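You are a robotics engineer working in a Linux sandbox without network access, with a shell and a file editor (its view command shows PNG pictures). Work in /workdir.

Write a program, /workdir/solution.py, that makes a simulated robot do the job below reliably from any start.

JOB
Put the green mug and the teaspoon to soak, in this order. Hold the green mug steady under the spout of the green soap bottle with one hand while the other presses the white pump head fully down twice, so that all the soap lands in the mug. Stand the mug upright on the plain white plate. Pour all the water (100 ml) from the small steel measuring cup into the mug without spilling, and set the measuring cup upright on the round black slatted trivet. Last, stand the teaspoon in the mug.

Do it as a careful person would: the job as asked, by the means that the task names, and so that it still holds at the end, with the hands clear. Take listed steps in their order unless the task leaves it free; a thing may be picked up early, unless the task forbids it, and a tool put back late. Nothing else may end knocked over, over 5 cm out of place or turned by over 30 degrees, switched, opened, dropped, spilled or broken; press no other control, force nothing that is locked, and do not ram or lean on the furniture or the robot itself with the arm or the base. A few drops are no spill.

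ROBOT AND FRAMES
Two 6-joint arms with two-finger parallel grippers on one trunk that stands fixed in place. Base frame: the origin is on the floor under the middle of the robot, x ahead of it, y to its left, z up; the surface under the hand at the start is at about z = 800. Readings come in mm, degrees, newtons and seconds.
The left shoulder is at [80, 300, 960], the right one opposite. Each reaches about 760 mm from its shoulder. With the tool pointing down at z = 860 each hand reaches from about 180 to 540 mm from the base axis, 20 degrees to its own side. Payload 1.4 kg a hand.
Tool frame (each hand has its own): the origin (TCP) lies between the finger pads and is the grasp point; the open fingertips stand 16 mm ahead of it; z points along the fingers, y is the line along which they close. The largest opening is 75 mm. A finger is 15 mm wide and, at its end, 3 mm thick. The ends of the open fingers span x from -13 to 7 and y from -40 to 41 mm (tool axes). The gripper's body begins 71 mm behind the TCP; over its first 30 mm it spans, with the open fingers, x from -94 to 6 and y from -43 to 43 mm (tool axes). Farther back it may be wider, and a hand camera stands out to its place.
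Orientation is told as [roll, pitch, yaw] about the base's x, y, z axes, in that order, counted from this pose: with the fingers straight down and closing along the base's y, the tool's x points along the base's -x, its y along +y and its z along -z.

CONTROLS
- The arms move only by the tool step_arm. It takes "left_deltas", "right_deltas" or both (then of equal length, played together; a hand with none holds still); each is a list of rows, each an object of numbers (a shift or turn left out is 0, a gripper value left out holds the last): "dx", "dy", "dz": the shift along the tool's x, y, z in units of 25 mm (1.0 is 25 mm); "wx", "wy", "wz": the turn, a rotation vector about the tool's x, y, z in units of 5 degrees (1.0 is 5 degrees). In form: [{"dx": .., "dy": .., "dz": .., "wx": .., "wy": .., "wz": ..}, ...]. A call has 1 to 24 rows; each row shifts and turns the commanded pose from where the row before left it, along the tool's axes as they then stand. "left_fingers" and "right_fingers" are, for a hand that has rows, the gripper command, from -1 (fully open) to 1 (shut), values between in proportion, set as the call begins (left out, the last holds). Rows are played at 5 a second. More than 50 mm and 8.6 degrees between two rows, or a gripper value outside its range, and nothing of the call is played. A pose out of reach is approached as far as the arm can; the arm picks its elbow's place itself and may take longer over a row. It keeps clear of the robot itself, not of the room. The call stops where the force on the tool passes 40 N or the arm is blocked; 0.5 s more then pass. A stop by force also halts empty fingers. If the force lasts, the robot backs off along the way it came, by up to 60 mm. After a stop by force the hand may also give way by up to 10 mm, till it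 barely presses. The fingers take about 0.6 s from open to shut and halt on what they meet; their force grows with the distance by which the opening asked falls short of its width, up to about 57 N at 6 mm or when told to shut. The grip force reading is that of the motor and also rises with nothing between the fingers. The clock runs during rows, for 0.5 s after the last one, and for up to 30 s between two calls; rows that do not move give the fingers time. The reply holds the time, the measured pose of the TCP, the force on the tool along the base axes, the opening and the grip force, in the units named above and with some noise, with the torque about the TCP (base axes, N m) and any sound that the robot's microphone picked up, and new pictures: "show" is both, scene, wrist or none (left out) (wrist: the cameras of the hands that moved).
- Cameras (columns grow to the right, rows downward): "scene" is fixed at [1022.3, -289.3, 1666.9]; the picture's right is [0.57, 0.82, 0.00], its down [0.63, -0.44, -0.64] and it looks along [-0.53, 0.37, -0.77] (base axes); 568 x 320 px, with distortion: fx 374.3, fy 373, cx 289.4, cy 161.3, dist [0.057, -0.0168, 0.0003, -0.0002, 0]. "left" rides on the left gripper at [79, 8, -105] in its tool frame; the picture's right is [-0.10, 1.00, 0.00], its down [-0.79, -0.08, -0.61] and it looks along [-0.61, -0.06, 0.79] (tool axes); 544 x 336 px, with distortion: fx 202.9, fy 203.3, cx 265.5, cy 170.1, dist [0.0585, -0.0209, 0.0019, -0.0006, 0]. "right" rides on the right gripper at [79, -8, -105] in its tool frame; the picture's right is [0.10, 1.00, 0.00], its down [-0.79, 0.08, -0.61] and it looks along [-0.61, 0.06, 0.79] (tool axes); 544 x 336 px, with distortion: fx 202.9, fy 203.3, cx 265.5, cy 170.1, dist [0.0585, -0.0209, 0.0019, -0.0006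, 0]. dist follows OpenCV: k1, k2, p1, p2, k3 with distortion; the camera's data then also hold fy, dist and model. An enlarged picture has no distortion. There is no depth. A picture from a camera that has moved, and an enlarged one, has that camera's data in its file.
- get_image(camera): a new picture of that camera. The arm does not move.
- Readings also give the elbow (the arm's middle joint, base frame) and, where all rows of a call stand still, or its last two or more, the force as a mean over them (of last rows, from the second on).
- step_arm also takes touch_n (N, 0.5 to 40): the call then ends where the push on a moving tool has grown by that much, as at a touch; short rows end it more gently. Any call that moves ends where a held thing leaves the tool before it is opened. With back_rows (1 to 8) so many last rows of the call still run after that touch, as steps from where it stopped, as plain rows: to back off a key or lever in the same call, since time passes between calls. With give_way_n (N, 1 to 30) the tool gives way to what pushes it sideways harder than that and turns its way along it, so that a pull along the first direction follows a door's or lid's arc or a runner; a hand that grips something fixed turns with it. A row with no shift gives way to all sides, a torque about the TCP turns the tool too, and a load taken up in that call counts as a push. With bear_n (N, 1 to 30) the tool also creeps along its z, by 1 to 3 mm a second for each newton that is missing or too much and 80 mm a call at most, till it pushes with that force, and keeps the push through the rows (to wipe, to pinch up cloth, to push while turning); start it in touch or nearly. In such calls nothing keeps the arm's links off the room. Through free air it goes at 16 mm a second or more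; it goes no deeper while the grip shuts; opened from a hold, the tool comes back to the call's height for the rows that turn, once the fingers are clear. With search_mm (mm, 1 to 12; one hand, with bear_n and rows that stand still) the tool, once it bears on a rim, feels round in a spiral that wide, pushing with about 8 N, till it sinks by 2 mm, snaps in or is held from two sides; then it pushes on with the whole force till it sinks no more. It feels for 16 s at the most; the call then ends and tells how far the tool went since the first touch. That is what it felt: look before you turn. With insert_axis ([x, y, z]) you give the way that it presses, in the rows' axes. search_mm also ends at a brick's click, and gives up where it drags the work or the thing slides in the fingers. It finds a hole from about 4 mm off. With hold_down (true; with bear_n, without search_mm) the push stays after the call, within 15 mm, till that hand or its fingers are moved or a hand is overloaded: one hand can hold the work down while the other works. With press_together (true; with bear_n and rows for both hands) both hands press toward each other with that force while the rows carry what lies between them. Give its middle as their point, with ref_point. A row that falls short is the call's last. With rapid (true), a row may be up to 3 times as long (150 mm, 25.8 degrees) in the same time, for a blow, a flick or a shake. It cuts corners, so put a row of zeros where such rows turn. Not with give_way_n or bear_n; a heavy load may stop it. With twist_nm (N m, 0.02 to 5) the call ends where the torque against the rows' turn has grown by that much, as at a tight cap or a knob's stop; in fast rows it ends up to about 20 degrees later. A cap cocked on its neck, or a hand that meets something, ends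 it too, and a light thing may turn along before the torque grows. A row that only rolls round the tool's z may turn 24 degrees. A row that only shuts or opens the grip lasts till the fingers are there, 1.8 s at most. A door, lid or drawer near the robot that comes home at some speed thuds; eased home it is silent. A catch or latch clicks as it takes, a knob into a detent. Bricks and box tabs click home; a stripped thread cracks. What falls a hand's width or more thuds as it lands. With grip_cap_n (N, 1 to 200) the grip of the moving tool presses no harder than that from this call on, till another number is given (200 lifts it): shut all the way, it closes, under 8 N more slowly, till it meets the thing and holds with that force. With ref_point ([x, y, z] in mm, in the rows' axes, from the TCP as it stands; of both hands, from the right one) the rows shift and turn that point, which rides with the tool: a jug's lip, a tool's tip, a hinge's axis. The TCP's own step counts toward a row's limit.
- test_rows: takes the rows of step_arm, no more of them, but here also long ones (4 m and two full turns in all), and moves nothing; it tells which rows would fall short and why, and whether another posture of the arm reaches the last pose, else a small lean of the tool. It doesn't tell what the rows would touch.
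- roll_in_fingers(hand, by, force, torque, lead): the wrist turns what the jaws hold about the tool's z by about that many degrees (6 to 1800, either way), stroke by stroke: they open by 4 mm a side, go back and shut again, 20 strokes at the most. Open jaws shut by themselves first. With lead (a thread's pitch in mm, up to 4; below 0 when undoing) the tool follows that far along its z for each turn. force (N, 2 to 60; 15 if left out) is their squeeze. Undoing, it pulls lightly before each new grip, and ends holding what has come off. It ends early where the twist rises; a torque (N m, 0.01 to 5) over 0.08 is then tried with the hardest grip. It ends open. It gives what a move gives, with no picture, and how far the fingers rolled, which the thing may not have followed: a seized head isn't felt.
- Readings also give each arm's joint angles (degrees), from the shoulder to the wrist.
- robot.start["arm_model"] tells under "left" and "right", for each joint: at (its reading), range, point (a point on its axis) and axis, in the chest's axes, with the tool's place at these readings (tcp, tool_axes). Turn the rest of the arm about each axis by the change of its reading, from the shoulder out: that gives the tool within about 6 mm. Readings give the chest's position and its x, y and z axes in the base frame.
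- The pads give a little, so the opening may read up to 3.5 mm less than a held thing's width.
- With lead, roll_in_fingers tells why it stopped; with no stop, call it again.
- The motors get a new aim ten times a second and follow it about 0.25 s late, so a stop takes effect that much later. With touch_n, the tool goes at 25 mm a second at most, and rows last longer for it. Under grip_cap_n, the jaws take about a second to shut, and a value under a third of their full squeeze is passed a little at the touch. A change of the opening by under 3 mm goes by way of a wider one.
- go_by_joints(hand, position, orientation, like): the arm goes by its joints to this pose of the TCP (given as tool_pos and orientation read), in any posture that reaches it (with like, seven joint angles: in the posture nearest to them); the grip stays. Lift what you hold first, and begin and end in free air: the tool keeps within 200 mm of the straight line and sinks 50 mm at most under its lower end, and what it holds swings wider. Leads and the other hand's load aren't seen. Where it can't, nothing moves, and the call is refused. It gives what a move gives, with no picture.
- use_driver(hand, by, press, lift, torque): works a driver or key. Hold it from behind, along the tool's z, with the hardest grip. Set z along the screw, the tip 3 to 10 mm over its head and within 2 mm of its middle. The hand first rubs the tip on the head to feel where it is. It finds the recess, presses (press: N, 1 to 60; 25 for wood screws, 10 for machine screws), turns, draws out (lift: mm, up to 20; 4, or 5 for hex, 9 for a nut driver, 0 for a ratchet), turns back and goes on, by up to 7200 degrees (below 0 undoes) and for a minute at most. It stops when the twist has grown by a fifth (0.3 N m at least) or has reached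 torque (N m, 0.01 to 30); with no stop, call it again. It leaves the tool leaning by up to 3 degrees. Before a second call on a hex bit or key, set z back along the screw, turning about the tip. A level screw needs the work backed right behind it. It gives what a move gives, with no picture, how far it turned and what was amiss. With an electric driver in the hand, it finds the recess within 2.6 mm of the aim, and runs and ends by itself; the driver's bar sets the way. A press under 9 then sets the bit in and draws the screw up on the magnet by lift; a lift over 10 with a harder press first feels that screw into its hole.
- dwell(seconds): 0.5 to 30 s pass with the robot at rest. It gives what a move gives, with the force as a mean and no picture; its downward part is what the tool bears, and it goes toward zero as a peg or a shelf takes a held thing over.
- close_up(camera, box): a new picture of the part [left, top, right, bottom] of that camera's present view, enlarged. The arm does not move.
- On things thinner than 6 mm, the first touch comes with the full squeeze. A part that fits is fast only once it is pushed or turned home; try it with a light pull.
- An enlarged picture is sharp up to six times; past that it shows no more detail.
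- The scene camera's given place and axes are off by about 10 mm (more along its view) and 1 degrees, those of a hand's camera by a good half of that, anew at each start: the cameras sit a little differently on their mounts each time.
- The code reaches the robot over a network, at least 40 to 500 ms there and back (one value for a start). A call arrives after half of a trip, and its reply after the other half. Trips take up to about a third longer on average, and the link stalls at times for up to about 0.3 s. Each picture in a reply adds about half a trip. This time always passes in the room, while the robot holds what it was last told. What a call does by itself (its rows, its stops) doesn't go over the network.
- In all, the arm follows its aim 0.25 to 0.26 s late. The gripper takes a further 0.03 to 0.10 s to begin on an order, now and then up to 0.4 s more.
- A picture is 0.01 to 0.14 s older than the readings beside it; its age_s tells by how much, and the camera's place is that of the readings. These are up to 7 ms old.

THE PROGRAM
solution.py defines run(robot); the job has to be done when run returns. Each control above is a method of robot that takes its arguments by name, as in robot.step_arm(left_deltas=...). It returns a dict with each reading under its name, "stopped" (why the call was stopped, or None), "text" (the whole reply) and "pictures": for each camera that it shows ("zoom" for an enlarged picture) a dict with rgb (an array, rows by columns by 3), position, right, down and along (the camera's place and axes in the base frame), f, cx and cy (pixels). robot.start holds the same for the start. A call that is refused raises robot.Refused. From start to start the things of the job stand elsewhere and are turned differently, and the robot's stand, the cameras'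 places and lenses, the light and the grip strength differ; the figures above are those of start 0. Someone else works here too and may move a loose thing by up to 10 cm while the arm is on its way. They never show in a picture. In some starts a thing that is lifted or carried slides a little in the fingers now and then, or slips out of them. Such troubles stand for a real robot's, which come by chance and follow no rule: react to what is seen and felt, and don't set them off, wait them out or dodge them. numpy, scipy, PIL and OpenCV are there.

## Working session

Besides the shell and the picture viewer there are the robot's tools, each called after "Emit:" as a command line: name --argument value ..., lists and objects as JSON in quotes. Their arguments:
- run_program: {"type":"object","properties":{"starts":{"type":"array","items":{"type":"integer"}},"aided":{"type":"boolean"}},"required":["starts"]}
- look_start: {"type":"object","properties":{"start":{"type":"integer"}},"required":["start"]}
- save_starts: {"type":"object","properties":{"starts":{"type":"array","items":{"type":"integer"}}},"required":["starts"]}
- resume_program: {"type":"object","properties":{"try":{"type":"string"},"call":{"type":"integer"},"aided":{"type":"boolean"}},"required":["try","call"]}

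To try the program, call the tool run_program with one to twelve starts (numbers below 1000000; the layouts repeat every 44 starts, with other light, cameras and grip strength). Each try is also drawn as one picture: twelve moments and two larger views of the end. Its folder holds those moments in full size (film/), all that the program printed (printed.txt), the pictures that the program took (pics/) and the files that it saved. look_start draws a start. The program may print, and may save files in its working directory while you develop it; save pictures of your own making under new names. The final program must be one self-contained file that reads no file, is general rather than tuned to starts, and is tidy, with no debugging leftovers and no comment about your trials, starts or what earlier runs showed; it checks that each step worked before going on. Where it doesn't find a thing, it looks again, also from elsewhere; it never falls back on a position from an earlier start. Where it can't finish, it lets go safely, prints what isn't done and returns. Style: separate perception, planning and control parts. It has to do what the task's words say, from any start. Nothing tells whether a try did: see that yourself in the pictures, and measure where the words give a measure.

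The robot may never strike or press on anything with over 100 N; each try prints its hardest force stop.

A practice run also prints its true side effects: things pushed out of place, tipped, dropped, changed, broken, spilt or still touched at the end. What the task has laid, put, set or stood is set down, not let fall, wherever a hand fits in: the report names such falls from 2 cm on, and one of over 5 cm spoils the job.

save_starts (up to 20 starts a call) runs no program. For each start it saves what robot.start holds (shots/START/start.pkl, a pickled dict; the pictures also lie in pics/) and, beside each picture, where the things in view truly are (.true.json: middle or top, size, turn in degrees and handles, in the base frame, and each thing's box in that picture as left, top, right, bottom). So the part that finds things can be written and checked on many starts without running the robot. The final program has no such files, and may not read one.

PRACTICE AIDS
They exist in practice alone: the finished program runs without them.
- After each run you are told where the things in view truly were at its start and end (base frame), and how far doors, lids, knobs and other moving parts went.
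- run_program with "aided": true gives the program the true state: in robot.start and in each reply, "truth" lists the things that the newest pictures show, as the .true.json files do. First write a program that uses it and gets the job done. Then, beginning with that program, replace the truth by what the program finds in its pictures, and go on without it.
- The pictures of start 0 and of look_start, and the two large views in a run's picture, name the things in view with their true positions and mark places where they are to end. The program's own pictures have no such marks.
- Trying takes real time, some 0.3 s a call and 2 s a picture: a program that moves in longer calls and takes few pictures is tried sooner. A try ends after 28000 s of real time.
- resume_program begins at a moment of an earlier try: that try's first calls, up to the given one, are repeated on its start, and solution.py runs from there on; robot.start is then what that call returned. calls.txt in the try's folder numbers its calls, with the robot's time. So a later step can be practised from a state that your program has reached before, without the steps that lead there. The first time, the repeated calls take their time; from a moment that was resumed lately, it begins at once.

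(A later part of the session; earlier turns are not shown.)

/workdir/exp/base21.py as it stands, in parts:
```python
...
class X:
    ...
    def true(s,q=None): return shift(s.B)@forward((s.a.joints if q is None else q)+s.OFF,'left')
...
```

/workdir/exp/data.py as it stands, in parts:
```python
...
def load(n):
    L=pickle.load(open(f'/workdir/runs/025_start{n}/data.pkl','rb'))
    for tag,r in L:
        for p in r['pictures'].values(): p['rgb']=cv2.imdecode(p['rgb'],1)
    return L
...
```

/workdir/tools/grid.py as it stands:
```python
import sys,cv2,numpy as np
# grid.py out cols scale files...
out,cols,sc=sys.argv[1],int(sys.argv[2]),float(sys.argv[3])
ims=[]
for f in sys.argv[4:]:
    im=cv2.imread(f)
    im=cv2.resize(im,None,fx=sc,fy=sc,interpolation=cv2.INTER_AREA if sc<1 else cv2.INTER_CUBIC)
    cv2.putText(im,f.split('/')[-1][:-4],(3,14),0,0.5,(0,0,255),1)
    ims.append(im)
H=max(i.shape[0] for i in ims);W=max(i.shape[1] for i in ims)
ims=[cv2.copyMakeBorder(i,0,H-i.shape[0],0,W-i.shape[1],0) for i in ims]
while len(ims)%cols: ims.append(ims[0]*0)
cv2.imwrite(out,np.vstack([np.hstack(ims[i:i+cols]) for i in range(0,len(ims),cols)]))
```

View /workdir/runs/027_start3/film.png

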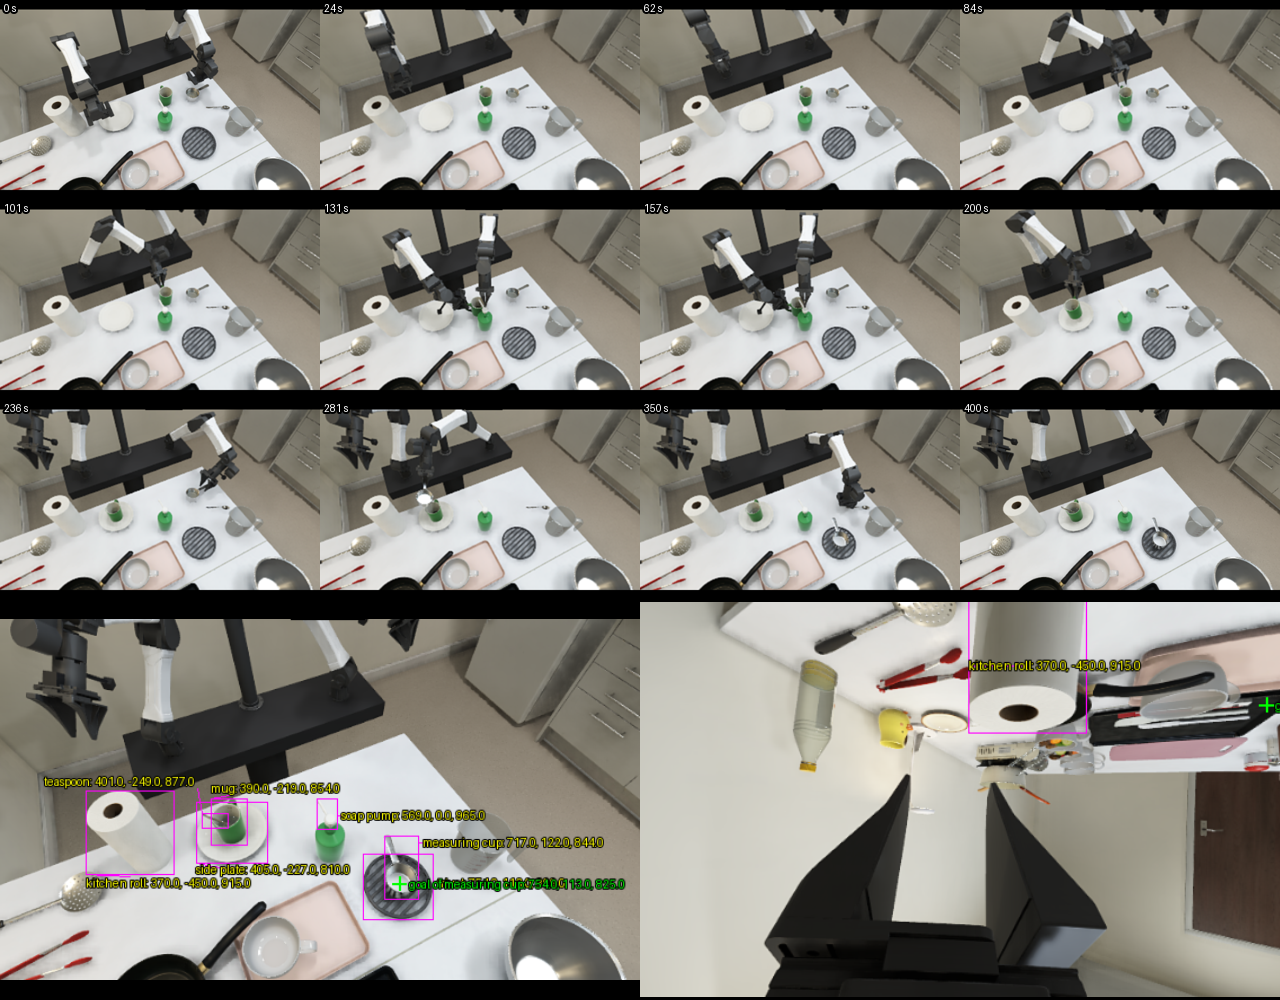

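```bash
cd /workdir; grep -il "ml" runs/0*/res.txt runs/0*/printed.txt 2>/dev/null; for r in 010 011 012 013 014 015; do echo == $r; cat runs/${r}_start21/printed.txt runs/${r}_start21/res.txt 2>/dev/null | cut -c1-220 | head -14; done; python3 -c "
import json,glob
for t in json.load(open(glob.glob('shots/3/pics/*scene*.true.json')[0]))['things']:
    if t['name'] in ('mug','soap pump','measuring cup','soap bottle'): print(t)"
```

```text
== 010
58 6 tip [580.4 -49.6 979.9] dq [ 0.3 -0.6 -0.2  0.1 -0.4 -0.4] F [-2.7, 2.1, 0.7] [0.02, 0.0, 0.05] [0.2] [([580.0, -50.0, 866.0], 0)] None
58 12 tip [582.5 -51.4 979.1] dq [ 0.2 -0.8 -0.3 -0.8 -0.4 -0.4] F [3.0, -2.6, 3.5] [0.03, 0.03, 0.0] [0.9] [([580.0, -50.0, 866.0], 0)] None
58 18 tip [584.4 -52.6 978.4] dq [ 0.2 -1.  -0.5 -1.3 -0.4 -0.4] F [5.9, -4.1, 3.8] [0.1, 0.07, 0.0] [1.6] [([580.0, -50.0, 866.0], 0)] None
58 24 tip [586.1 -54.  977.8] dq [ 0.2 -1.  -1.  -1.5 -0.4 -0.4] F [2.8, -1.8, 2.6] [0.09, 0.05, -0.03] [1.7] [([580.0, -50.0, 866.0], 0)] None
58 30 tip [588.3 -55.6 977.1] dq [ 0.2 -1.2 -1.  -2.5 -0.3 -0.4] F [3.2, -1.7, 4.5] [0.03, 0.02, 0.01] [2.5] [([580.0, -50.0, 866.0], 0)] None
58 36 tip [589.6 -56.  975.2] dq [ 0.2 -1.4 -1.1 -2.7 -0.3 -0.4] F [2.5, -1.7, 4.3] [0.0, -0.02, -0.04] [3.4] [([580.0, -50.0, 866.0], 0)] None
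58 42 tip [590.5 -56.9 974.5] dq [ 0.2 -1.7 -1.2 -3.  -0.3 -0.4] F [3.3, -1.4, 5.8] [0.05, -0.05, -0.02] [4.1] [([580.0, -50.0, 866.0], 1)] None
58 48 tip [592.2 -58.  973.9] dq [ 0.2 -2.  -1.3 -3.6 -0.2 -0.4] F [3.7, -1.2, 5.5] [-0.02, 0.01, -0.04] [4.8] [([581.0, -51.0, 867.0], 1)] None
58 54 tip [593.9 -58.8 974.2] dq [ 0.2 -2.2 -1.6 -3.8 -0.3 -0.4] F [1.4, -0.8, 5.5] [0.0, -0.01, 0.0] [4.8] [([582.0, -51.0, 867.0], 2)] None
58 60 tip [595.  -60.2 973.8] dq [ 0.2 -2.6 -1.5 -4.5 -0.3 -0.4] F [-2.8, 3.4, 6.7] [-0.02, 0.0, -0.01] [5.2] [([582.0, -52.0, 867.0], 2)] None
58 66 tip [596.1 -60.5 973.4] dq [ 0.2 -2.9 -1.6 -4.8 -0.4 -0.4] F [2.0, -1.0, 6.7] [0.04, 0.0, -0.01] [5.6] [([583.0, -52.0, 868.0], 3)] None
58 72 tip [597.4 -61.2 973.4] dq [ 0.2 -3.3 -1.6 -5.2 -0.2 -0.3] F [0.3, 0.0, 7.6] [0.03, 0.02, 0.0] [5.8] [([583.0, -52.0, 868.0], 3)] None
58 78 tip [599.2 -62.  972.7] dq [ 0.2 -3.6 -1.6 -5.8 -0.3 -0.4] F [0.0, 0.7, 8.9] [0.0, 0.01, -0.01] [6.2] [([584.0, -53.0, 868.0], 4)] None
58 84 tip [605.3 -65.2 980.6] dq [ 0.3 -3.7 -2.  -8.  -0.3 -0.1] F [0.4, -0.1, 0.7] [-0.08, -0.12, 0.04] [-0.0] [([583.0, -51.0, 866.0], 0)] stopped in row 1 (left hand): the arm was blocked (hand on something outside); 
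== 011
58 6 17.0 tip [588.6 -55.2 977.3] dq [ 0.1 -0.8  4.3 -7.6  0.  -0.3] F [3.2, -2.5, 3.5] [0.06, 0.02, 0.0] [2.2] [([580.0, -50.0, 866.0], 0)] None ["left joints allow a turn about the tool's z of: [110.0, -120.0]"]
58 12 19.6 tip [596.2 -60.6 973.9] dq [  0.   -1.2   9.4 -16.9   0.1  -0.3] F [2.3, -0.2, 5.7] [0.01, -0.03, -0.03] [5.3] [([583.0, -52.0, 868.0], 3)] None ["left joints allow a turn about the tool's z of: [110.0, -120.0
58 20 25.1 tip [624.1 -78.5 979.5] dq [  0.    2.5  15.5 -41.6   0.2   0.3] F [-0.2, 0.5, -0.2] [-0.14, -0.1, 0.04] [-0.0] [([580.0, -49.0, 866.0], 0)] stopped in row 20 (left hand): the arm was blocked (hand on somethin
back [ 600.2  -62.8 1029.8]
== 012
lag at 13N [ -58.3   37.5 -111.9]
('step', 1) 15.9 tip [581.8 -49.3 979. ] dq [ 0.2 -0.1 -0.1 -0.3 -0.2 -0.1] F [7.0, -4.5, 3.5] [1.1] [([580.0, -50.0, 866.0], 0)] 
('step', 2) 17.1 tip [582.  -49.7 977.1] dq [ 0.1 -0.   0.1 -0.6 -0.1 -0.2] F [-5.9, 3.1, 1.0] [2.3] [([580.0, -50.0, 866.0], 0)] 
('step', 3) 18.3 tip [581.3 -49.6 976.1] dq [ 0.1 -0.   0.2 -0.5 -0.  -0.2] F [-4.6, 2.9, 1.7] [2.9] [([580.0, -50.0, 866.0], 0)] 
('step', 4) 19.5 tip [580.2 -49.2 975.1] dq [ 0.1 -0.1  0.5 -0.4 -0.  -0.2] F [5.6, -3.6, 6.2] [3.9] [([580.0, -50.0, 866.0], 0)] 
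('step', 5) 20.7 tip [580.4 -49.9 972.8] dq [ 0.  -0.   0.9 -1.1 -0.  -0.3] F [-6.7, 4.5, 3.1] [5.4] [([580.0, -50.0, 866.0], 0)] 
('step', 6) 22.1 tip [580.7 -49.2 972.4] dq [ 0.1  0.   0.8 -1.  -0.1 -0.1] F [2.8, -2.4, 7.3] [5.8] [([580.0, -50.0, 866.0], 0)] 
('step', 7) 23.4 tip [580.9 -50.2 969.9] dq [-0.  -0.   1.8 -2.3  0.1 -0.2] F [-4.8, 3.7, 4.8] [7.6] [([580.0, -50.0, 866.0], 0)] 
('step', 8) 25.1 tip [586.4 -53.1 979.3] dq [ 0.1 -0.   1.2 -3.7 -0.1 -0.1] F [0.4, 0.4, 0.6] [0.8] [([580.0, -50.0, 866.0], 0)] stopped in row 1 (left hand): the arm was blocked (hand on s
slow 33.4 tip [585.  -53.3 978.7] dq [-0.  -1.   3.9 -6.4  0.1  0.1] F [-0.2, 0.1, 1.8] [0.9] [([581.0, -51.0, 866.0], 0)] stopped in row 18 (left hand): the arm was blocked (hand on 
fast 41.1 tip [583.6 -52.  978. ] dq [-0.  -1.3  4.3 -6.2  0.1 -0.2] F [-2.0, 1.8, 2.8] [1.5] [([582.0, -51.0, 866.0], 0)] stopped in row 8 (left hand): the arm was blocked (hand on s
touch 55.0 tip [584.6 -52.5 979.2] dq [-0.  -1.2  3.9 -6.2  0.2  0.1] F [-0.3, 0.0, 1.7] [0.2] [([583.0, -52.0, 866.0], 0)] stopped in row 18 (left hand): the arm was blocked (hand on 
give 65.0 tip [505.4  -1.1 838.1] dq [-0.1  4.8  8.7 12.2 -0.1  0.3] F [-2.6, 1.3, 1.5] [-0.0] [([586.0, -54.0, 866.0], 0)] 
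  back 66.8 tip [563.3 -38.8 935.1] dq [-0.1  1.7  1.1  4.8  0.2  0.2] F [-2.4, 1.4, -2.1] [-0.0] [([586.0, -55.0, 866.0], 0)] 
== 013
lag at 13N [ -58.3   37.5 -111.9]
A 19.7 tip [584.4 -52.1 978.8] dq [ 0.1  0.   0.5 -2.1 -0.1  0.2] F [-5.5, 3.1, -2.7] [1.1] [([580.0, -50.0, 866.0], 0)] 
clock: 19.7
left_tool_pos: [588.3, -39.8, 975.9]
left_orientation: [2.0, -54.8, -35.7]
left_contact_force: [-5.5, 3.1, -2.7]
left_torque: [-0.11, -0.12, 0.01]
left_gripper_width: 5.6
left_grip_force: 0.0
left_joint angles: [32.8, 44.5, 0.0, 58.9, 21.9, 89.6, -1.7]
left_elbow: [232.0, 188.8, 1148.3]
right_tool_pos: [329.4, -300.5, 1099.6]
right_orientation: [0.0, -39.8, 0.2]
right_contact_force: [1.7, -0.2, 1.5]
== 014
lag at 13N [ -58.3   37.5 -111.9]
A 19.8 tip [584.2 -52.2 979.5] dq [ 0.1  0.2  0.  -1.5 -0.2  0.1] F [7.8, -5.4, 1.8] [1.0] [([580.0, -50.0, 866.0], 0)] 
A 30.3 tip [583.4 -52.3 979.9] dq [ 0.1  0.2 -0.4 -0.9 -0.3  0.1] F [-6.4, 5.6, -1.5] [0.6] [([580.0, -50.0, 866.0], 0)] 
A 40.7 tip [585.3 -51.8 978.8] dq [ 0.2  0.2  0.3 -2.  -0.3  0.1] F [-3.9, 2.4, -1.1] [1.2] [([580.0, -50.0, 866.0], 0)] 
A 51.2 tip [584.7 -51.7 978.8] dq [ 0.3  0.1  0.5 -2.1 -0.6  0. ] F [-4.4, 3.4, -2.4] [1.2] [([580.0, -50.0, 866.0], 0)] 
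A 61.7 tip [584.9 -51.9 979.3] dq [ 0.2  0.3 -0.4 -1.3 -0.3  0.1] F [-7.0, 3.7, -3.1] [0.7] [([580.0, -50.0, 866.0], 0)] 
== 015
lag at 13N [ -58.3   37.5 -111.9]
A 19.5 tip [584.6 -52.6 979.4] dq [ 0.1  0.4 -0.4 -1.2 -0.1  0.3] F [1.2, -1.1, -0.5] [0.7] [([580.0, -50.0, 866.0], 0)] 
A 29.5 tip [584.3 -53.2 980.1] dq [ 0.   0.1  0.2 -2.  -0.   0.3] F [2.1, -1.3, 0.2] [0.2] [([580.0, -50.0, 866.0], 0)] 
A 40.7 tip [584.5 -53.4 980.4] dq [ 0.   0.2  0.  -1.9 -0.2  0.3] F [3.4, -2.4, 0.4] [0.2] [([580.0, -50.0, 866.0], 0)] 
A 51.8 tip [585.8 -54.2 979.9] dq [ 0.   0.3  0.3 -2.6 -0.   0.3] F [7.6, -5.6, 1.5] [0.7] [([580.0, -50.0, 866.0], 0)] 
A 63.2 tip [585.9 -52.1 979.2] dq [ 0.2  0.3  0.1 -2.  -0.1  0.2] F [-7.2, 3.8, -3.4] [1.0] [([580.0, -50.0, 866.0], 0)] 
{'name': 'mug', 'centre': [415.0, 80.0, 847.0], 'size': [116.0, 78.0, 95.0], 'yaw': 176.0, 'tilt': 0, 'foot_top_z': [800.0, 895.0], 'handles': [[362.0, 84.0, 855.0]], 'box': [282, 134, 306, 171]}
{'name': 'soap pump', 'centre': [569.0, 0.0, 965.0], 'handles': [[580.0, 0.0, 976.0]], 'moves': 'slides', 'axis': [0.0, 0.0, -1.0], 'now': -0.0, 'shut_open': [0.0, 13.0], 'box': [281, 159, 299, 186]}
{'name': 'measuring cup', 'centre': [478.0, 280.0, 826.0], 'size': [165.0, 78.0, 52.0], 'yaw': 94.0, 'tilt': 0, 'foot_top_z': [800.0, 852.0], 'handles': [[474.0, 329.0, 850.0]], 'box': [329, 133, 371, 165]}
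{'name': 'soap bottle', 'centre': [580.0, 0.0, 866.0], 'size': [80.0, 80.0, 132.0], 'yaw': 0.0, 'tilt': 0, 'foot_top_z': [800.0, 932.0], 'box': [280, 180, 306, 216]}
```

```bash
cd /workdir; grep -v "   view\|find\|settled" runs/027_start4/log.txt | cut -c1-190 | awk '/PICK cup left/{f=1} f' | grep -v "step . [2-5] " | head -150
```

```text
 365.6 PICK cup left 4 [0.  0.8 1.5]
 366.8   check left {'cup': True} | cup err[0 1 0] y0 tilt 0/0
 373.1   check left {'cup': True} | cup err[0 1 0] y0 tilt 0/0
 376.3       step l 7 [380.9 -30.7 853.1] w 44.0 F [-0.5 -0.9  1.6] 
 381.3   check left {'cup': True} | cup err[0 1 0] y0 tilt 0/0
 386.2       step l 6 [383.1 -28.3 853.7] w 17.8 F [ 2.3 -2.7 -0.1] 
 390.4       step l 8 [383.4 -28.7 905.3] w 0.0 F [-0.9  0.5  0.1] stopped in row 8 (left hand): the held thing left the tool; the commanded pose is now the measured one
 390.4 TROUBLE the left arm was stopped: stopped in row 8 (left hand): the held thing left the tool; the commanded pose is now the measured one
 390.4 RECOVER
 392.6       step l 6 [384.2 -27.7 905.4] w 20.0 F [ 0.8 -1.5  0.7] 
 394.9       step l 7 [383.5 -26.  952.1] w 20.0 F [ 0.2 -0.6 -1.5] 
 394.9     route left 1 gaps [60. 60.] to [ 39.  -33.7 100.5  68.2  -2.9  -2.9]
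 399.7       step l 20 [ 228.1  430.2 1131.1] w 20.0 F [ 1.9 -0.9  2.1] 
 399.7 look_at [460.7  -5.3 800. ]
 399.7     route right 1 gaps [60. 32.] to [ 26.6  21.2 107.7   8.1  14.9  14.4]
 409.2       step r 19 [471.3 -59.2 894.6] w 43.8 F [ 0.5 -1.6  1.8] 
 410.4     route right 1 gaps [32.2 60. ] to [-39.  -33.7 100.5  68.2   2.9   2.9]
 415.6       step r 19 [ 230.3 -431.9 1128.3] w 43.8 F [ 0.4  1.5 -2.7] 
 417.7       step l 6 [ 227.   429.7 1129.6] w 44.0 F [ 0.6 -0.3  0. ] 
 417.7     route left 1 gaps [60.  33.3] to [-58.4  28.7  93.5  36.6  46.1  66.6]
 422.7       step l 21 [373.5 -33.2 902.4] w 44.0 F [-3.5  8.2 -1.7] 
 422.7 PICK cup left 4 [0.  0.7 1.5]
 423.9   check left {'cup': True} | cup err[0 1 0] y0 tilt 0/0
 427.8   check left {'cup': True} | cup err[0 0 0] y0 tilt 0/0
 430.9       step l 6 [373.  -34.4 852.2] w 44.0 F [-0.1  0.9  1.6] 
 432.2   check left {'cup': True} | cup err[0 1 0] y0 tilt 0/0
 436.9       step l 6 [372.7 -33.9 851.9] w 17.8 F [0.3 0.5 1.6] 
 438.8       step l 6 [372.3 -32.5 853.9] w 17.8 F [ 0.   0.9 -2.9] 
 441.1       step l 8 [373.8 -33.2 900.7] w 17.8 F [-0.5 -0.1 -3.2] 
 442.4   check left {'cup': True} | cup err[1 0 2] y0 tilt 1/0
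 442.4     route left 1 gaps [49.7 50.9] to [-8.5 48.8 61.4 17.6 -4.7 -3.1]
 448.7       step l 22 [684.  198.6 928.5] w 17.8 F [-11.2   0.9  -1.8] 
 448.7 BROUGHT cup Station ('trivet',) 11 0.0
 449.9   check left {'cup': True, 'trivet': True} | cup err[-2  2  0] y0 tilt 1/2 | trivet err[-1  2 -1] y0 tilt 0/0
 453.1       step l 6 [687.2 202.9 907.8] w 17.8 F [-0.1 -0.5  1.4] 
 456.7   check left {'cup': True, 'trivet': True} | cup err[-3  1 -1] y0 tilt 0/0 | trivet err[-1  2 -1] y0 tilt 0/0
 459.7       step l 6 [690.5 198.6 882.8] w 17.8 F [1.1 0.5 0. ] 
 462.9       step l 12 [688.4 198.7 871.2] w 17.8 F [-10.9   0.3   2.8] 
 466.6       step l 6 [690.1 199.  871.7] w 43.8 F [-1.3  0.1  0.6] 
 468.9       step l 8 [688.  199.6 915.5] w 43.8 F [-8.9  0.6 -3.4] 
 470.1   check left {'cup': True, 'trivet': True} | cup err[-2  2  0] y0 tilt 0/0 | trivet err[-1  2 -1] y0 tilt 0/0
 473.8       step l 6 [688.7 199.7 917.9] w 25.8 F [-2.1  0.7 -1.8] 
 473.8     route left 2 gaps [26.7 40.5] to [-22.1  36.2  84.2  31.4  14.8  31.7]
 476.1       step l 7 [631.4 141.4 937.8] w 25.8 F [10.9 -4.4  0.4] 
 478.2       step l 7 [529.  131.5 866.9] w 25.8 F [ 5.6 -2.   0.1] 
 478.2 PICK spoon left 6 [4.6 4.6 4.6]
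 479.4   check left {'spoon': True} | spoon err[0 1 0] y0 tilt 0/0
 487.4   check left {'spoon': True} | spoon err[0 1 0] y0 tilt 0/0
 490.5       step l 6 [531.9 128.7 833.6] w 25.8 F [ 2.3 -1.3  3.3] 
 492.8   check left {'spoon': True} | spoon err[0 2 0] y0 tilt 0/0
 497.2       step l 6 [525.5 133.6 819.1] w 25.8 F [-2.8  0.8  3.7] 
 499.4       step l 6 [526.  133.4 819.2] w 6.4 F [-1.2 -0.7  4.4] 
 501.3       step l 6 [527.8 132.8 823.3] w 6.4 F [-3.   1.4 -1.5] 
 503.7       step l 8 [529.3 133.2 869.8] w 6.4 F [-0.3  0.  -2.7] 
 504.9    hold 89 False [ 9. 10.  6.] err[-3  2  0] y0 tilt 0/1
 506.8   check left {'spoon': True} | spoon err[-2  1 -2] y1 tilt 2/1
 506.8     route left 1 gaps [41.5 43. ] to [-42.5  20.9 107.6  20.3   6.8  11.4]
 511.8       step l 14 [384.6  17.  872.3] w 6.4 F [ 3.9 -4.2 -1.3] 
 511.8 BROUGHT spoon Station () 3 4.6
 513.0   check left {'spoon': True} | spoon err[-2  1 -1] y0 tilt 1/4
 517.2   check left {'spoon': True} | spoon err[-1  2 -1] y0 tilt 0/3
 522.2       step l 7 [383.2  15.9 822.1] w 6.4 F [-4.8  3.9  2.1] 
 525.5       step l 6 [383.1  15.9 821.7] w 26.5 F [0.6 0.  2.2] 
 527.9       step l 8 [383.1  17.6 871.5] w 26.5 F [-0.1 -0.5 -1.3] 
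 529.2   check left {'spoon': True} | spoon err[1 1 2] y0 tilt 0/0
 529.2     route left 1 gaps [42.8 60. ] to [ 39.  -33.7 100.5  68.2  -2.9  -2.9]
 534.8       step l 19 [ 227.   429.2 1134.7] w 26.5 F [0.  0.6 2.3] 
 537.0       step r 6 [ 228.7 -431.4 1131. ] w 25.8 F [-0.9  0.  -1.6] 
 537.0     route right 1 gaps [60.  42.2] to [50.3 43.8 69.8 66.9  0.2 98.7]
 541.3       step r 18 [ 421.1 -292.4 1044.4] w 25.8 F [-2.9 -1.3 -1.4] 
 545.6       step r 18 [389.4  24.5 870.5] w 25.8 F [-2.6 -3.5  0.8] 
 545.6 PICK spoon right 8 [1.6 2.6 5.9]
 546.9   check right {'spoon': True} | spoon err[0 1 2] y0 tilt 0/0
 554.0   check right {'spoon': True} | spoon err[0 1 2] y0 tilt 0/0
 556.8       step r 6 [382.3  22.4 825.6] w 25.8 F [-0.6 -0.2  1.6] 
 558.0   check right {'spoon': True} | spoon err[0 1 2] y0 tilt 0/0
 564.0       step r 6 [381.2  21.6 816. ] w 7.3 F [-0.1  1.8  3.8] 
 566.0       step r 6 [380.4  20.2 818.3] w 7.3 F [ 0.   0.4 -1.6] 
 568.3       step r 8 [381.5  21.2 863.5] w 7.3 F [-0.4  0.7 -2. ] 
 569.6    hold 104 True [ 6.  0. 20.] err[4 4 5] y12 tilt 89/1
 571.5   check right {'spoon': True} | spoon err[ 8  3 10] y12 tilt 90/1
 571.5     route right 2 gaps [44.3 31.4] to [ -1.3  57.4  50.7 -14.7 -13.5 -25.3]
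 577.0       step r 17 [532.   -1.4 922.6] w 7.3 F [-2.1 -1.4 -0.7] 
 579.4       step r 17 [585.1 -25.7 954. ] w 0.0 F [-2.2 -2.9 -0.8] stopped in row 9 (right hand): the held thing left the tool; the commanded pose is now the measured one
 579.4 TROUBLE the right arm was stopped: stopped in row 9 (right hand): the held thing left the tool; the commanded pose is now the measured one
 579.4 RECOVER
 581.6       step r 6 [583.9 -26.7 953.3] w 20.0 F [-4.3 -2.7 -1.8] 
 584.0       step r 8 [ 585.   -26.2 1005.1] w 20.0 F [-3.3 -2.2 -1.1] 
 584.0     route right 1 gaps [60. 60.] to [-39.  -33.7 100.5  68.2   2.9   2.9]
 589.2       step r 22 [ 230.5 -429.9 1131.4] w 20.0 F [ 0.9  1.5 -1.6] 
 589.2 look_at [577.9 -31.5 800. ]
 589.2     route right 1 gaps [60. 60.] to [32.4 43.2 69.4 30.2  5.1  5.7]
 599.8       step r 22 [525.2  10.  896.8] w 20.0 F [-5.4 -4.9  0.5] 
 601.0     route right 1 gaps [60. 60.] to [-39.  -33.7 100.5  68.2   2.9   2.9]
 607.3       step r 21 [ 230.1 -431.9 1131.4] w 20.0 F [-1.3 -0.9  0. ] 
 607.3     route left 1 gaps [60.  43.5] to [-23.8  51.6  56.9  46.8 -21.9 -39. ]
 612.5       step l 22 [549.3  48.2 874. ] w 26.5 F [-12.1   5.2  -1.6] 
 612.5 PICK spoon left 14 [4.6 4.7 5.9]
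 613.7   check left {'spoon': True} | spoon err[-1  3  0] y0 tilt 0/18
 619.0   check left {'spoon': True} | spoon err[-1  3  0] y0 tilt 0/18
 622.2       step l 6 [545.8  45.4 830.1] w 26.5 F [-1.6  0.5  2. ] 
 623.5   check left {'spoon': True} | spoon err[-1  3  0] y0 tilt 0/18
 632.1       step l 8 [543.8  49.4 820.9] w 26.5 F [ 6.1 -1.8  4.5] 
 634.2       step l 6 [543.5  49.6 820.7] w 6.9 F [-4.1  1.6  2.2] 
 636.2       step l 6 [544.9  48.8 824.3] w 7.0 F [ 3.7 -1.3 -0.4] 
 638.5       step l 8 [544.7  48.9 869.7] w 7.0 F [ 0.1  0.2 -2.4] 
 639.7    hold 114 False [5. 7. 4.] err[-2  6  1] y-2 tilt 0/13
 641.5   check left {'spoon': True} | spoon err[-3  2 -3] y-4 tilt 6/13
 641.5     route left 1 gaps [36.4 43. ] to [-39.9  14.8 118.4  10.7   0.2  15.2]
 647.7       step l 19 [370.3  26.9 870.2] w 7.0 F [ 4.2 -2.3 -0.9] 
 647.7 BROUGHT spoon Station () 3 4.7
 649.0   check left {'spoon': True} | spoon err[0 2 1] y-1 tilt 4/8
 652.1       step l 6 [370.9  26.4 851.7] w 7.0 F [-4.   2.5  1.2] 
 653.4   check left {'spoon': True} | spoon err[-1  2  0] y-1 tilt 0/5
 656.4       step l 6 [371.6  26.8 829.3] w 7.0 F [-0.4 -1.1  2. ] 
 658.6       step l 7 [372.   25.8 822.2] w 7.0 F [ 1.2 -0.2  5. ] 
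 661.9       step l 6 [370.1  20.1 824.1] w 25.8 F [-3.4  0.   5.6] 
 664.2       step l 8 [371.2  25.3 869.8] w 26.0 F [-1.5 -0.4 -2.7] 
 665.5   check left {'spoon': True} | spoon err[0 2 1] y-1 tilt 0/5
 665.5     route left 1 gaps [41.1 60. ] to [ 39.  -33.7 100.5  68.2  -2.9  -2.9]
 671.3       step l 19 [ 225.9  430.  1131.3] w 26.0 F [ 1.3 -0.8 -3.7] 
 673.5       step r 6 [ 228.7 -431.6 1130.1] w 26.0 F [-1.  -1.5 -1.2] 
 673.5     route right 1 gaps [60.  42.3] to [50.3 43.5 70.4 66.6  0.2 99.8]
 677.8       step r 18 [ 419.1 -291.7 1046. ] w 26.0 F [-4.  -0.4 -3. ] 
 682.2       step r 18 [384.3  23.5 867.8] w 26.0 F [-2.5 -4.  -0.8] 
 682.2 PICK spoon right 8 [1.8 2.8 6.2]
 683.4   check right {'spoon': True} | spoon err[0 2 1] y0 tilt 0/5
 690.9   check right {'spoon': True} | spoon err[-1  1  1] y0 tilt 0/5
 693.9       step r 6 [381.2  20.6 825.9] w 26.0 F [ 0.3 -0.7  1.4] 
 695.2   check right {'spoon': True} | spoon err[-1  1  1] y0 tilt 0/5
 700.5       step r 6 [379.5  19.3 815.8] w 25.9 F [0.1 0.6 4.2] 
 702.6       step r 6 [380.5  19.6 815.8] w 7.3 F [-3.2 -2.9  4.3] 
 704.7       step r 6 [380.1  17.8 818.9] w 7.3 F [-0.5  1.2 -0.3] 
 707.0       step r 8 [381.2  19.3 862.1] w 7.3 F [-1.4 -1.5 -2.3] 
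 708.3    hold 129 True [15.  2. 20.] err[6 5 6] y12 tilt 89/0
 710.2   check right {'spoon': True} | spoon err[10  4 12] y13 tilt 91/0
 710.2     route right 2 gaps [42.4 31.4] to [ -1.3  57.1  54.2 -21.2 -13.5 -25.9]
 715.9       step r 18 [561.8   5.2 949.2] w 7.3 F [-11.   -6.6  -1.9] 
 720.2       step r 18 [ 707.7  -95.9 1102.3] w 7.3 F [-12.   -3.2  -4.1] 
 725.2       step r 21 [ 792.  -337.6 1027.2] w 7.3 F [2.4 0.8 2.6] 
 725.2 BROUGHT spoon Station ('mug', 'plate') 606 3.6
 726.4   check right {'spoon': True, 'mug': True} | spoon err[-11  -1  -8] y61 tilt 79/90 | mug err[-2  1  0] y-1 tilt 0/0
 734.1   check right {'spoon': True, 'mug': True} | spoon err[-12   1  -8] y62 tilt 79/90 | mug err[-2  1  0] y-1 tilt 0/0
 740.3       step r 8 [ 791.8 -337.3  995.6] w 7.3 F [-0.8  0.7  2.5] 
 745.1 TROUBLE something holds the right hand up
 747.3       step r 7 [ 789.6 -335.9  991.7] w 7.3 F [-0.8 -0.9 -2.9] 
 747.3 RECOVER
 747.3     route right 1 gaps [31.4 31.9] to [  4.6  67.   32.1  -6.6 -38.2 -20.1]
 749.9       step r 9 [ 789.6 -332.6 1005.2] w 7.3 F [-10.   -1.9  -0.6] 
 749.9 BROUGHT spoon Station ('mug', 'plate') 605 3.7
```

```bash
cd /workdir; grep -v "   view\|find\|settled" runs/027_start3/log.txt | cut -c1-190 | awk '/PICK spoon/{f=1} f' | grep -v "step . [2-5] "; grep -h "view" runs/027_start3/log.txt | tail -7 | cut -c1-200;  grep -h "hold\|view" runs/027_start4/log.txt | tail -14 | cut -c1-200; ls runs/027_start3/*.jpg | tail -1; cd runs; python3 ../tools/grid.py ../view/a.png 3 0.62 $(ls 027_start3/v*.jpg | tail -7 | sed -n '1p;6,7p') 027_start4/v129.jpg 027_start4/v132.jpg 027_start4/v134.jpg
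```

```text
 338.0 PICK spoon left 8 [2.2 3.6 4.2]
 339.0   check left {'spoon': True} | spoon err[1 3 0] y0 tilt 0/0
 346.5   check left {'spoon': True} | spoon err[1 3 0] y0 tilt 0/0
 349.1       step l 6 [598.7 304.5 828.5] w 25.8 F [-6.2  0.1  1.6] 
 350.2   check left {'spoon': True} | spoon err[1 3 0] y0 tilt 0/0
 353.6       step l 6 [594.8 304.2 819.7] w 25.8 F [-1.  -0.2  4.8] 
 355.5       step l 6 [592.  305.1 818.5] w 7.2 F [-0.7  1.2  5.1] 
 357.3       step l 6 [597.3 304.3 820.6] w 7.2 F [ 5.1 -0.4  0.9] 
 359.6       step l 8 [597.6 304.8 864.1] w 7.2 F [ 5.8 -0.8 -0.4] 
 360.6    hold 67 True [28. 23. 23.] err[1 2 0] y0 tilt 5/2
 362.2   check left {'spoon': True} | spoon err[1 3 0] y0 tilt 4/2
 362.2     route left 2 gaps [41.7 33. ] to [-49.1  38.6  73.6 -11.4 -39.3  -9.3]
 368.1       step l 23 [ 619.   -54.6 1132.3] w 7.2 F [ 8.4 -4.3  3.4] 
 371.9       step l 16 [ 397.5 -241.1 1042.1] w 7.2 F [ 8.6 -9.1  2.2] 
 371.9 BROUGHT spoon Station ('mug', 'plate') 252 1.0
 373.0   check left {'spoon': True, 'mug': True} | spoon err[ 2 -2  1] y1 tilt 78/79 | mug err[ 0  1 -1] y-1 tilt 0/0
 378.4   check left {'spoon': True, 'mug': True} | spoon err[ 3 -1 -1] y2 tilt 78/79 | mug err[ 0  1 -1] y-1 tilt 0/0
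 382.9       step l 8 [ 395.4 -241.6  993.2] w 7.2 F [-0.9 -0.3  1.4] 
 385.5       step l 10 [ 395.9 -235.2  941.2] w 7.2 F [ 0.9 -2.   1.8] 
 387.6       step l 6 [ 396.  -235.5  941.6] w 26.2 F [-0.5  0.2  2.3] 
 390.2       step l 10 [ 396.3 -200.5  941.6] w 26.2 F [ 4.9 -6.5 -1.7] 
 392.4       step l 8 [ 396.4 -199.7 1000. ] w 26.2 F [-0.1 -0.3 -2.8] 
 392.4     route left 1 gaps [60. 60.] to [ 39.  -33.7 100.5  68.2  -2.9  -2.9]
 396.1       step l 15 [ 516.3  177.5 1102.5] w 26.2 F [-2.2 -0.3 -2.1] 
 399.7       step l 15 [ 227.9  429.4 1128.2] w 26.2 F [ 0.3  1.2 -0.4] 
 399.7 cpu 43.583919298999994
 350.2    view 66 scene jug:0.75/0.9/0 cup:?0.90/0.4/0 spoon:0.67/0.7/0 
 362.2    view 68 left spoon:0.80/0.4/0,0.79/0.4/0 trivet:0.92/0.6/0 cup:0.66/1.0/0 
 362.2    view 69 scene jug:0.75/0.8/0 spoon:0.78/0.8/0 
 373.0    view 70 left roll:?0.47/0.4/0 spoon:?0.20/0.4/0,?0.19/0.4/0 
 373.0    view 71 scene bottle:0.63/0.8/0 mug:0.75/0.9/0 roll:0.83/0.8/0 plate:0.90/0.8/0 spoon:0.61/0.9/0 
 378.4    view 72 left roll:?0.49/0.3/0 spoon:?0.16/0.4/0,?0.76/0.4/0 
 378.4    view 73 scene bottle:0.64/0.8/0 mug:0.74/0.9/0 roll:0.84/0.8/0 plate:0.90/0.8/0 spoon:0.56/0.9/0 
 708.3    hold 129 True [15.  2. 20.] err[6 5 6] y12 tilt 89/0
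 710.2    view 130 right spoon:0.66/0.4/2,0.68/0.4/0 ['cup']
 710.2    view 131 scene spoon:0.60/0.8/4 ['cup']
 726.4    view 132 right spoon:0.68/0.5/0 ['cup']
 726.4    view 133 scene bottle:0.60/0.7/1 mug:0.74/0.9/0 plate:0.90/0.8/0 spoon:F0.26/0.9/3,F0.26/0.9/0 ['cup']
 734.1    view 134 right spoon:0.69/0.5/0 ['cup']
 734.1    view 135 scene bottle:0.63/0.7/0 mug:0.74/0.9/0 plate:0.84/0.8/0 spoon:F0.25/1.0/5,F0.30/1.0/1 ['cup']
 745.1 TROUBLE something holds the right hand up
 751.1    view 136 right spoon:0.72/0.5/0 ['cup']
 751.1    view 137 scene bottle:0.61/0.7/0 mug:F-0.31/0.9/0,0.62/0.9/8 plate:0.86/0.8/0 spoon:F-0.03/0.9/6,F0.02/0.9/0 ['cup']
 757.8    view 138 right spoon:0.69/0.5/0 ['cup']
 757.8    view 139 scene bottle:0.63/0.7/0 mug:F0.15/0.9/29,0.62/0.9/4 plate:0.84/0.8/0 spoon:F0.22/0.9/9,F0.21/0.9/2 ['cup']
 766.8    view 140 right spoon:0.72/0.5/2 ['cup']
 766.8    view 141 scene bottle:0.60/0.8/0 mug:F0.50/0.9/32,0.68/0.9/3 plate:0.81/0.8/0 spoon:F0.15/0.9/15,F0.25/1.0/4 ['cup']
runs/027_start3/v073.jpg
```

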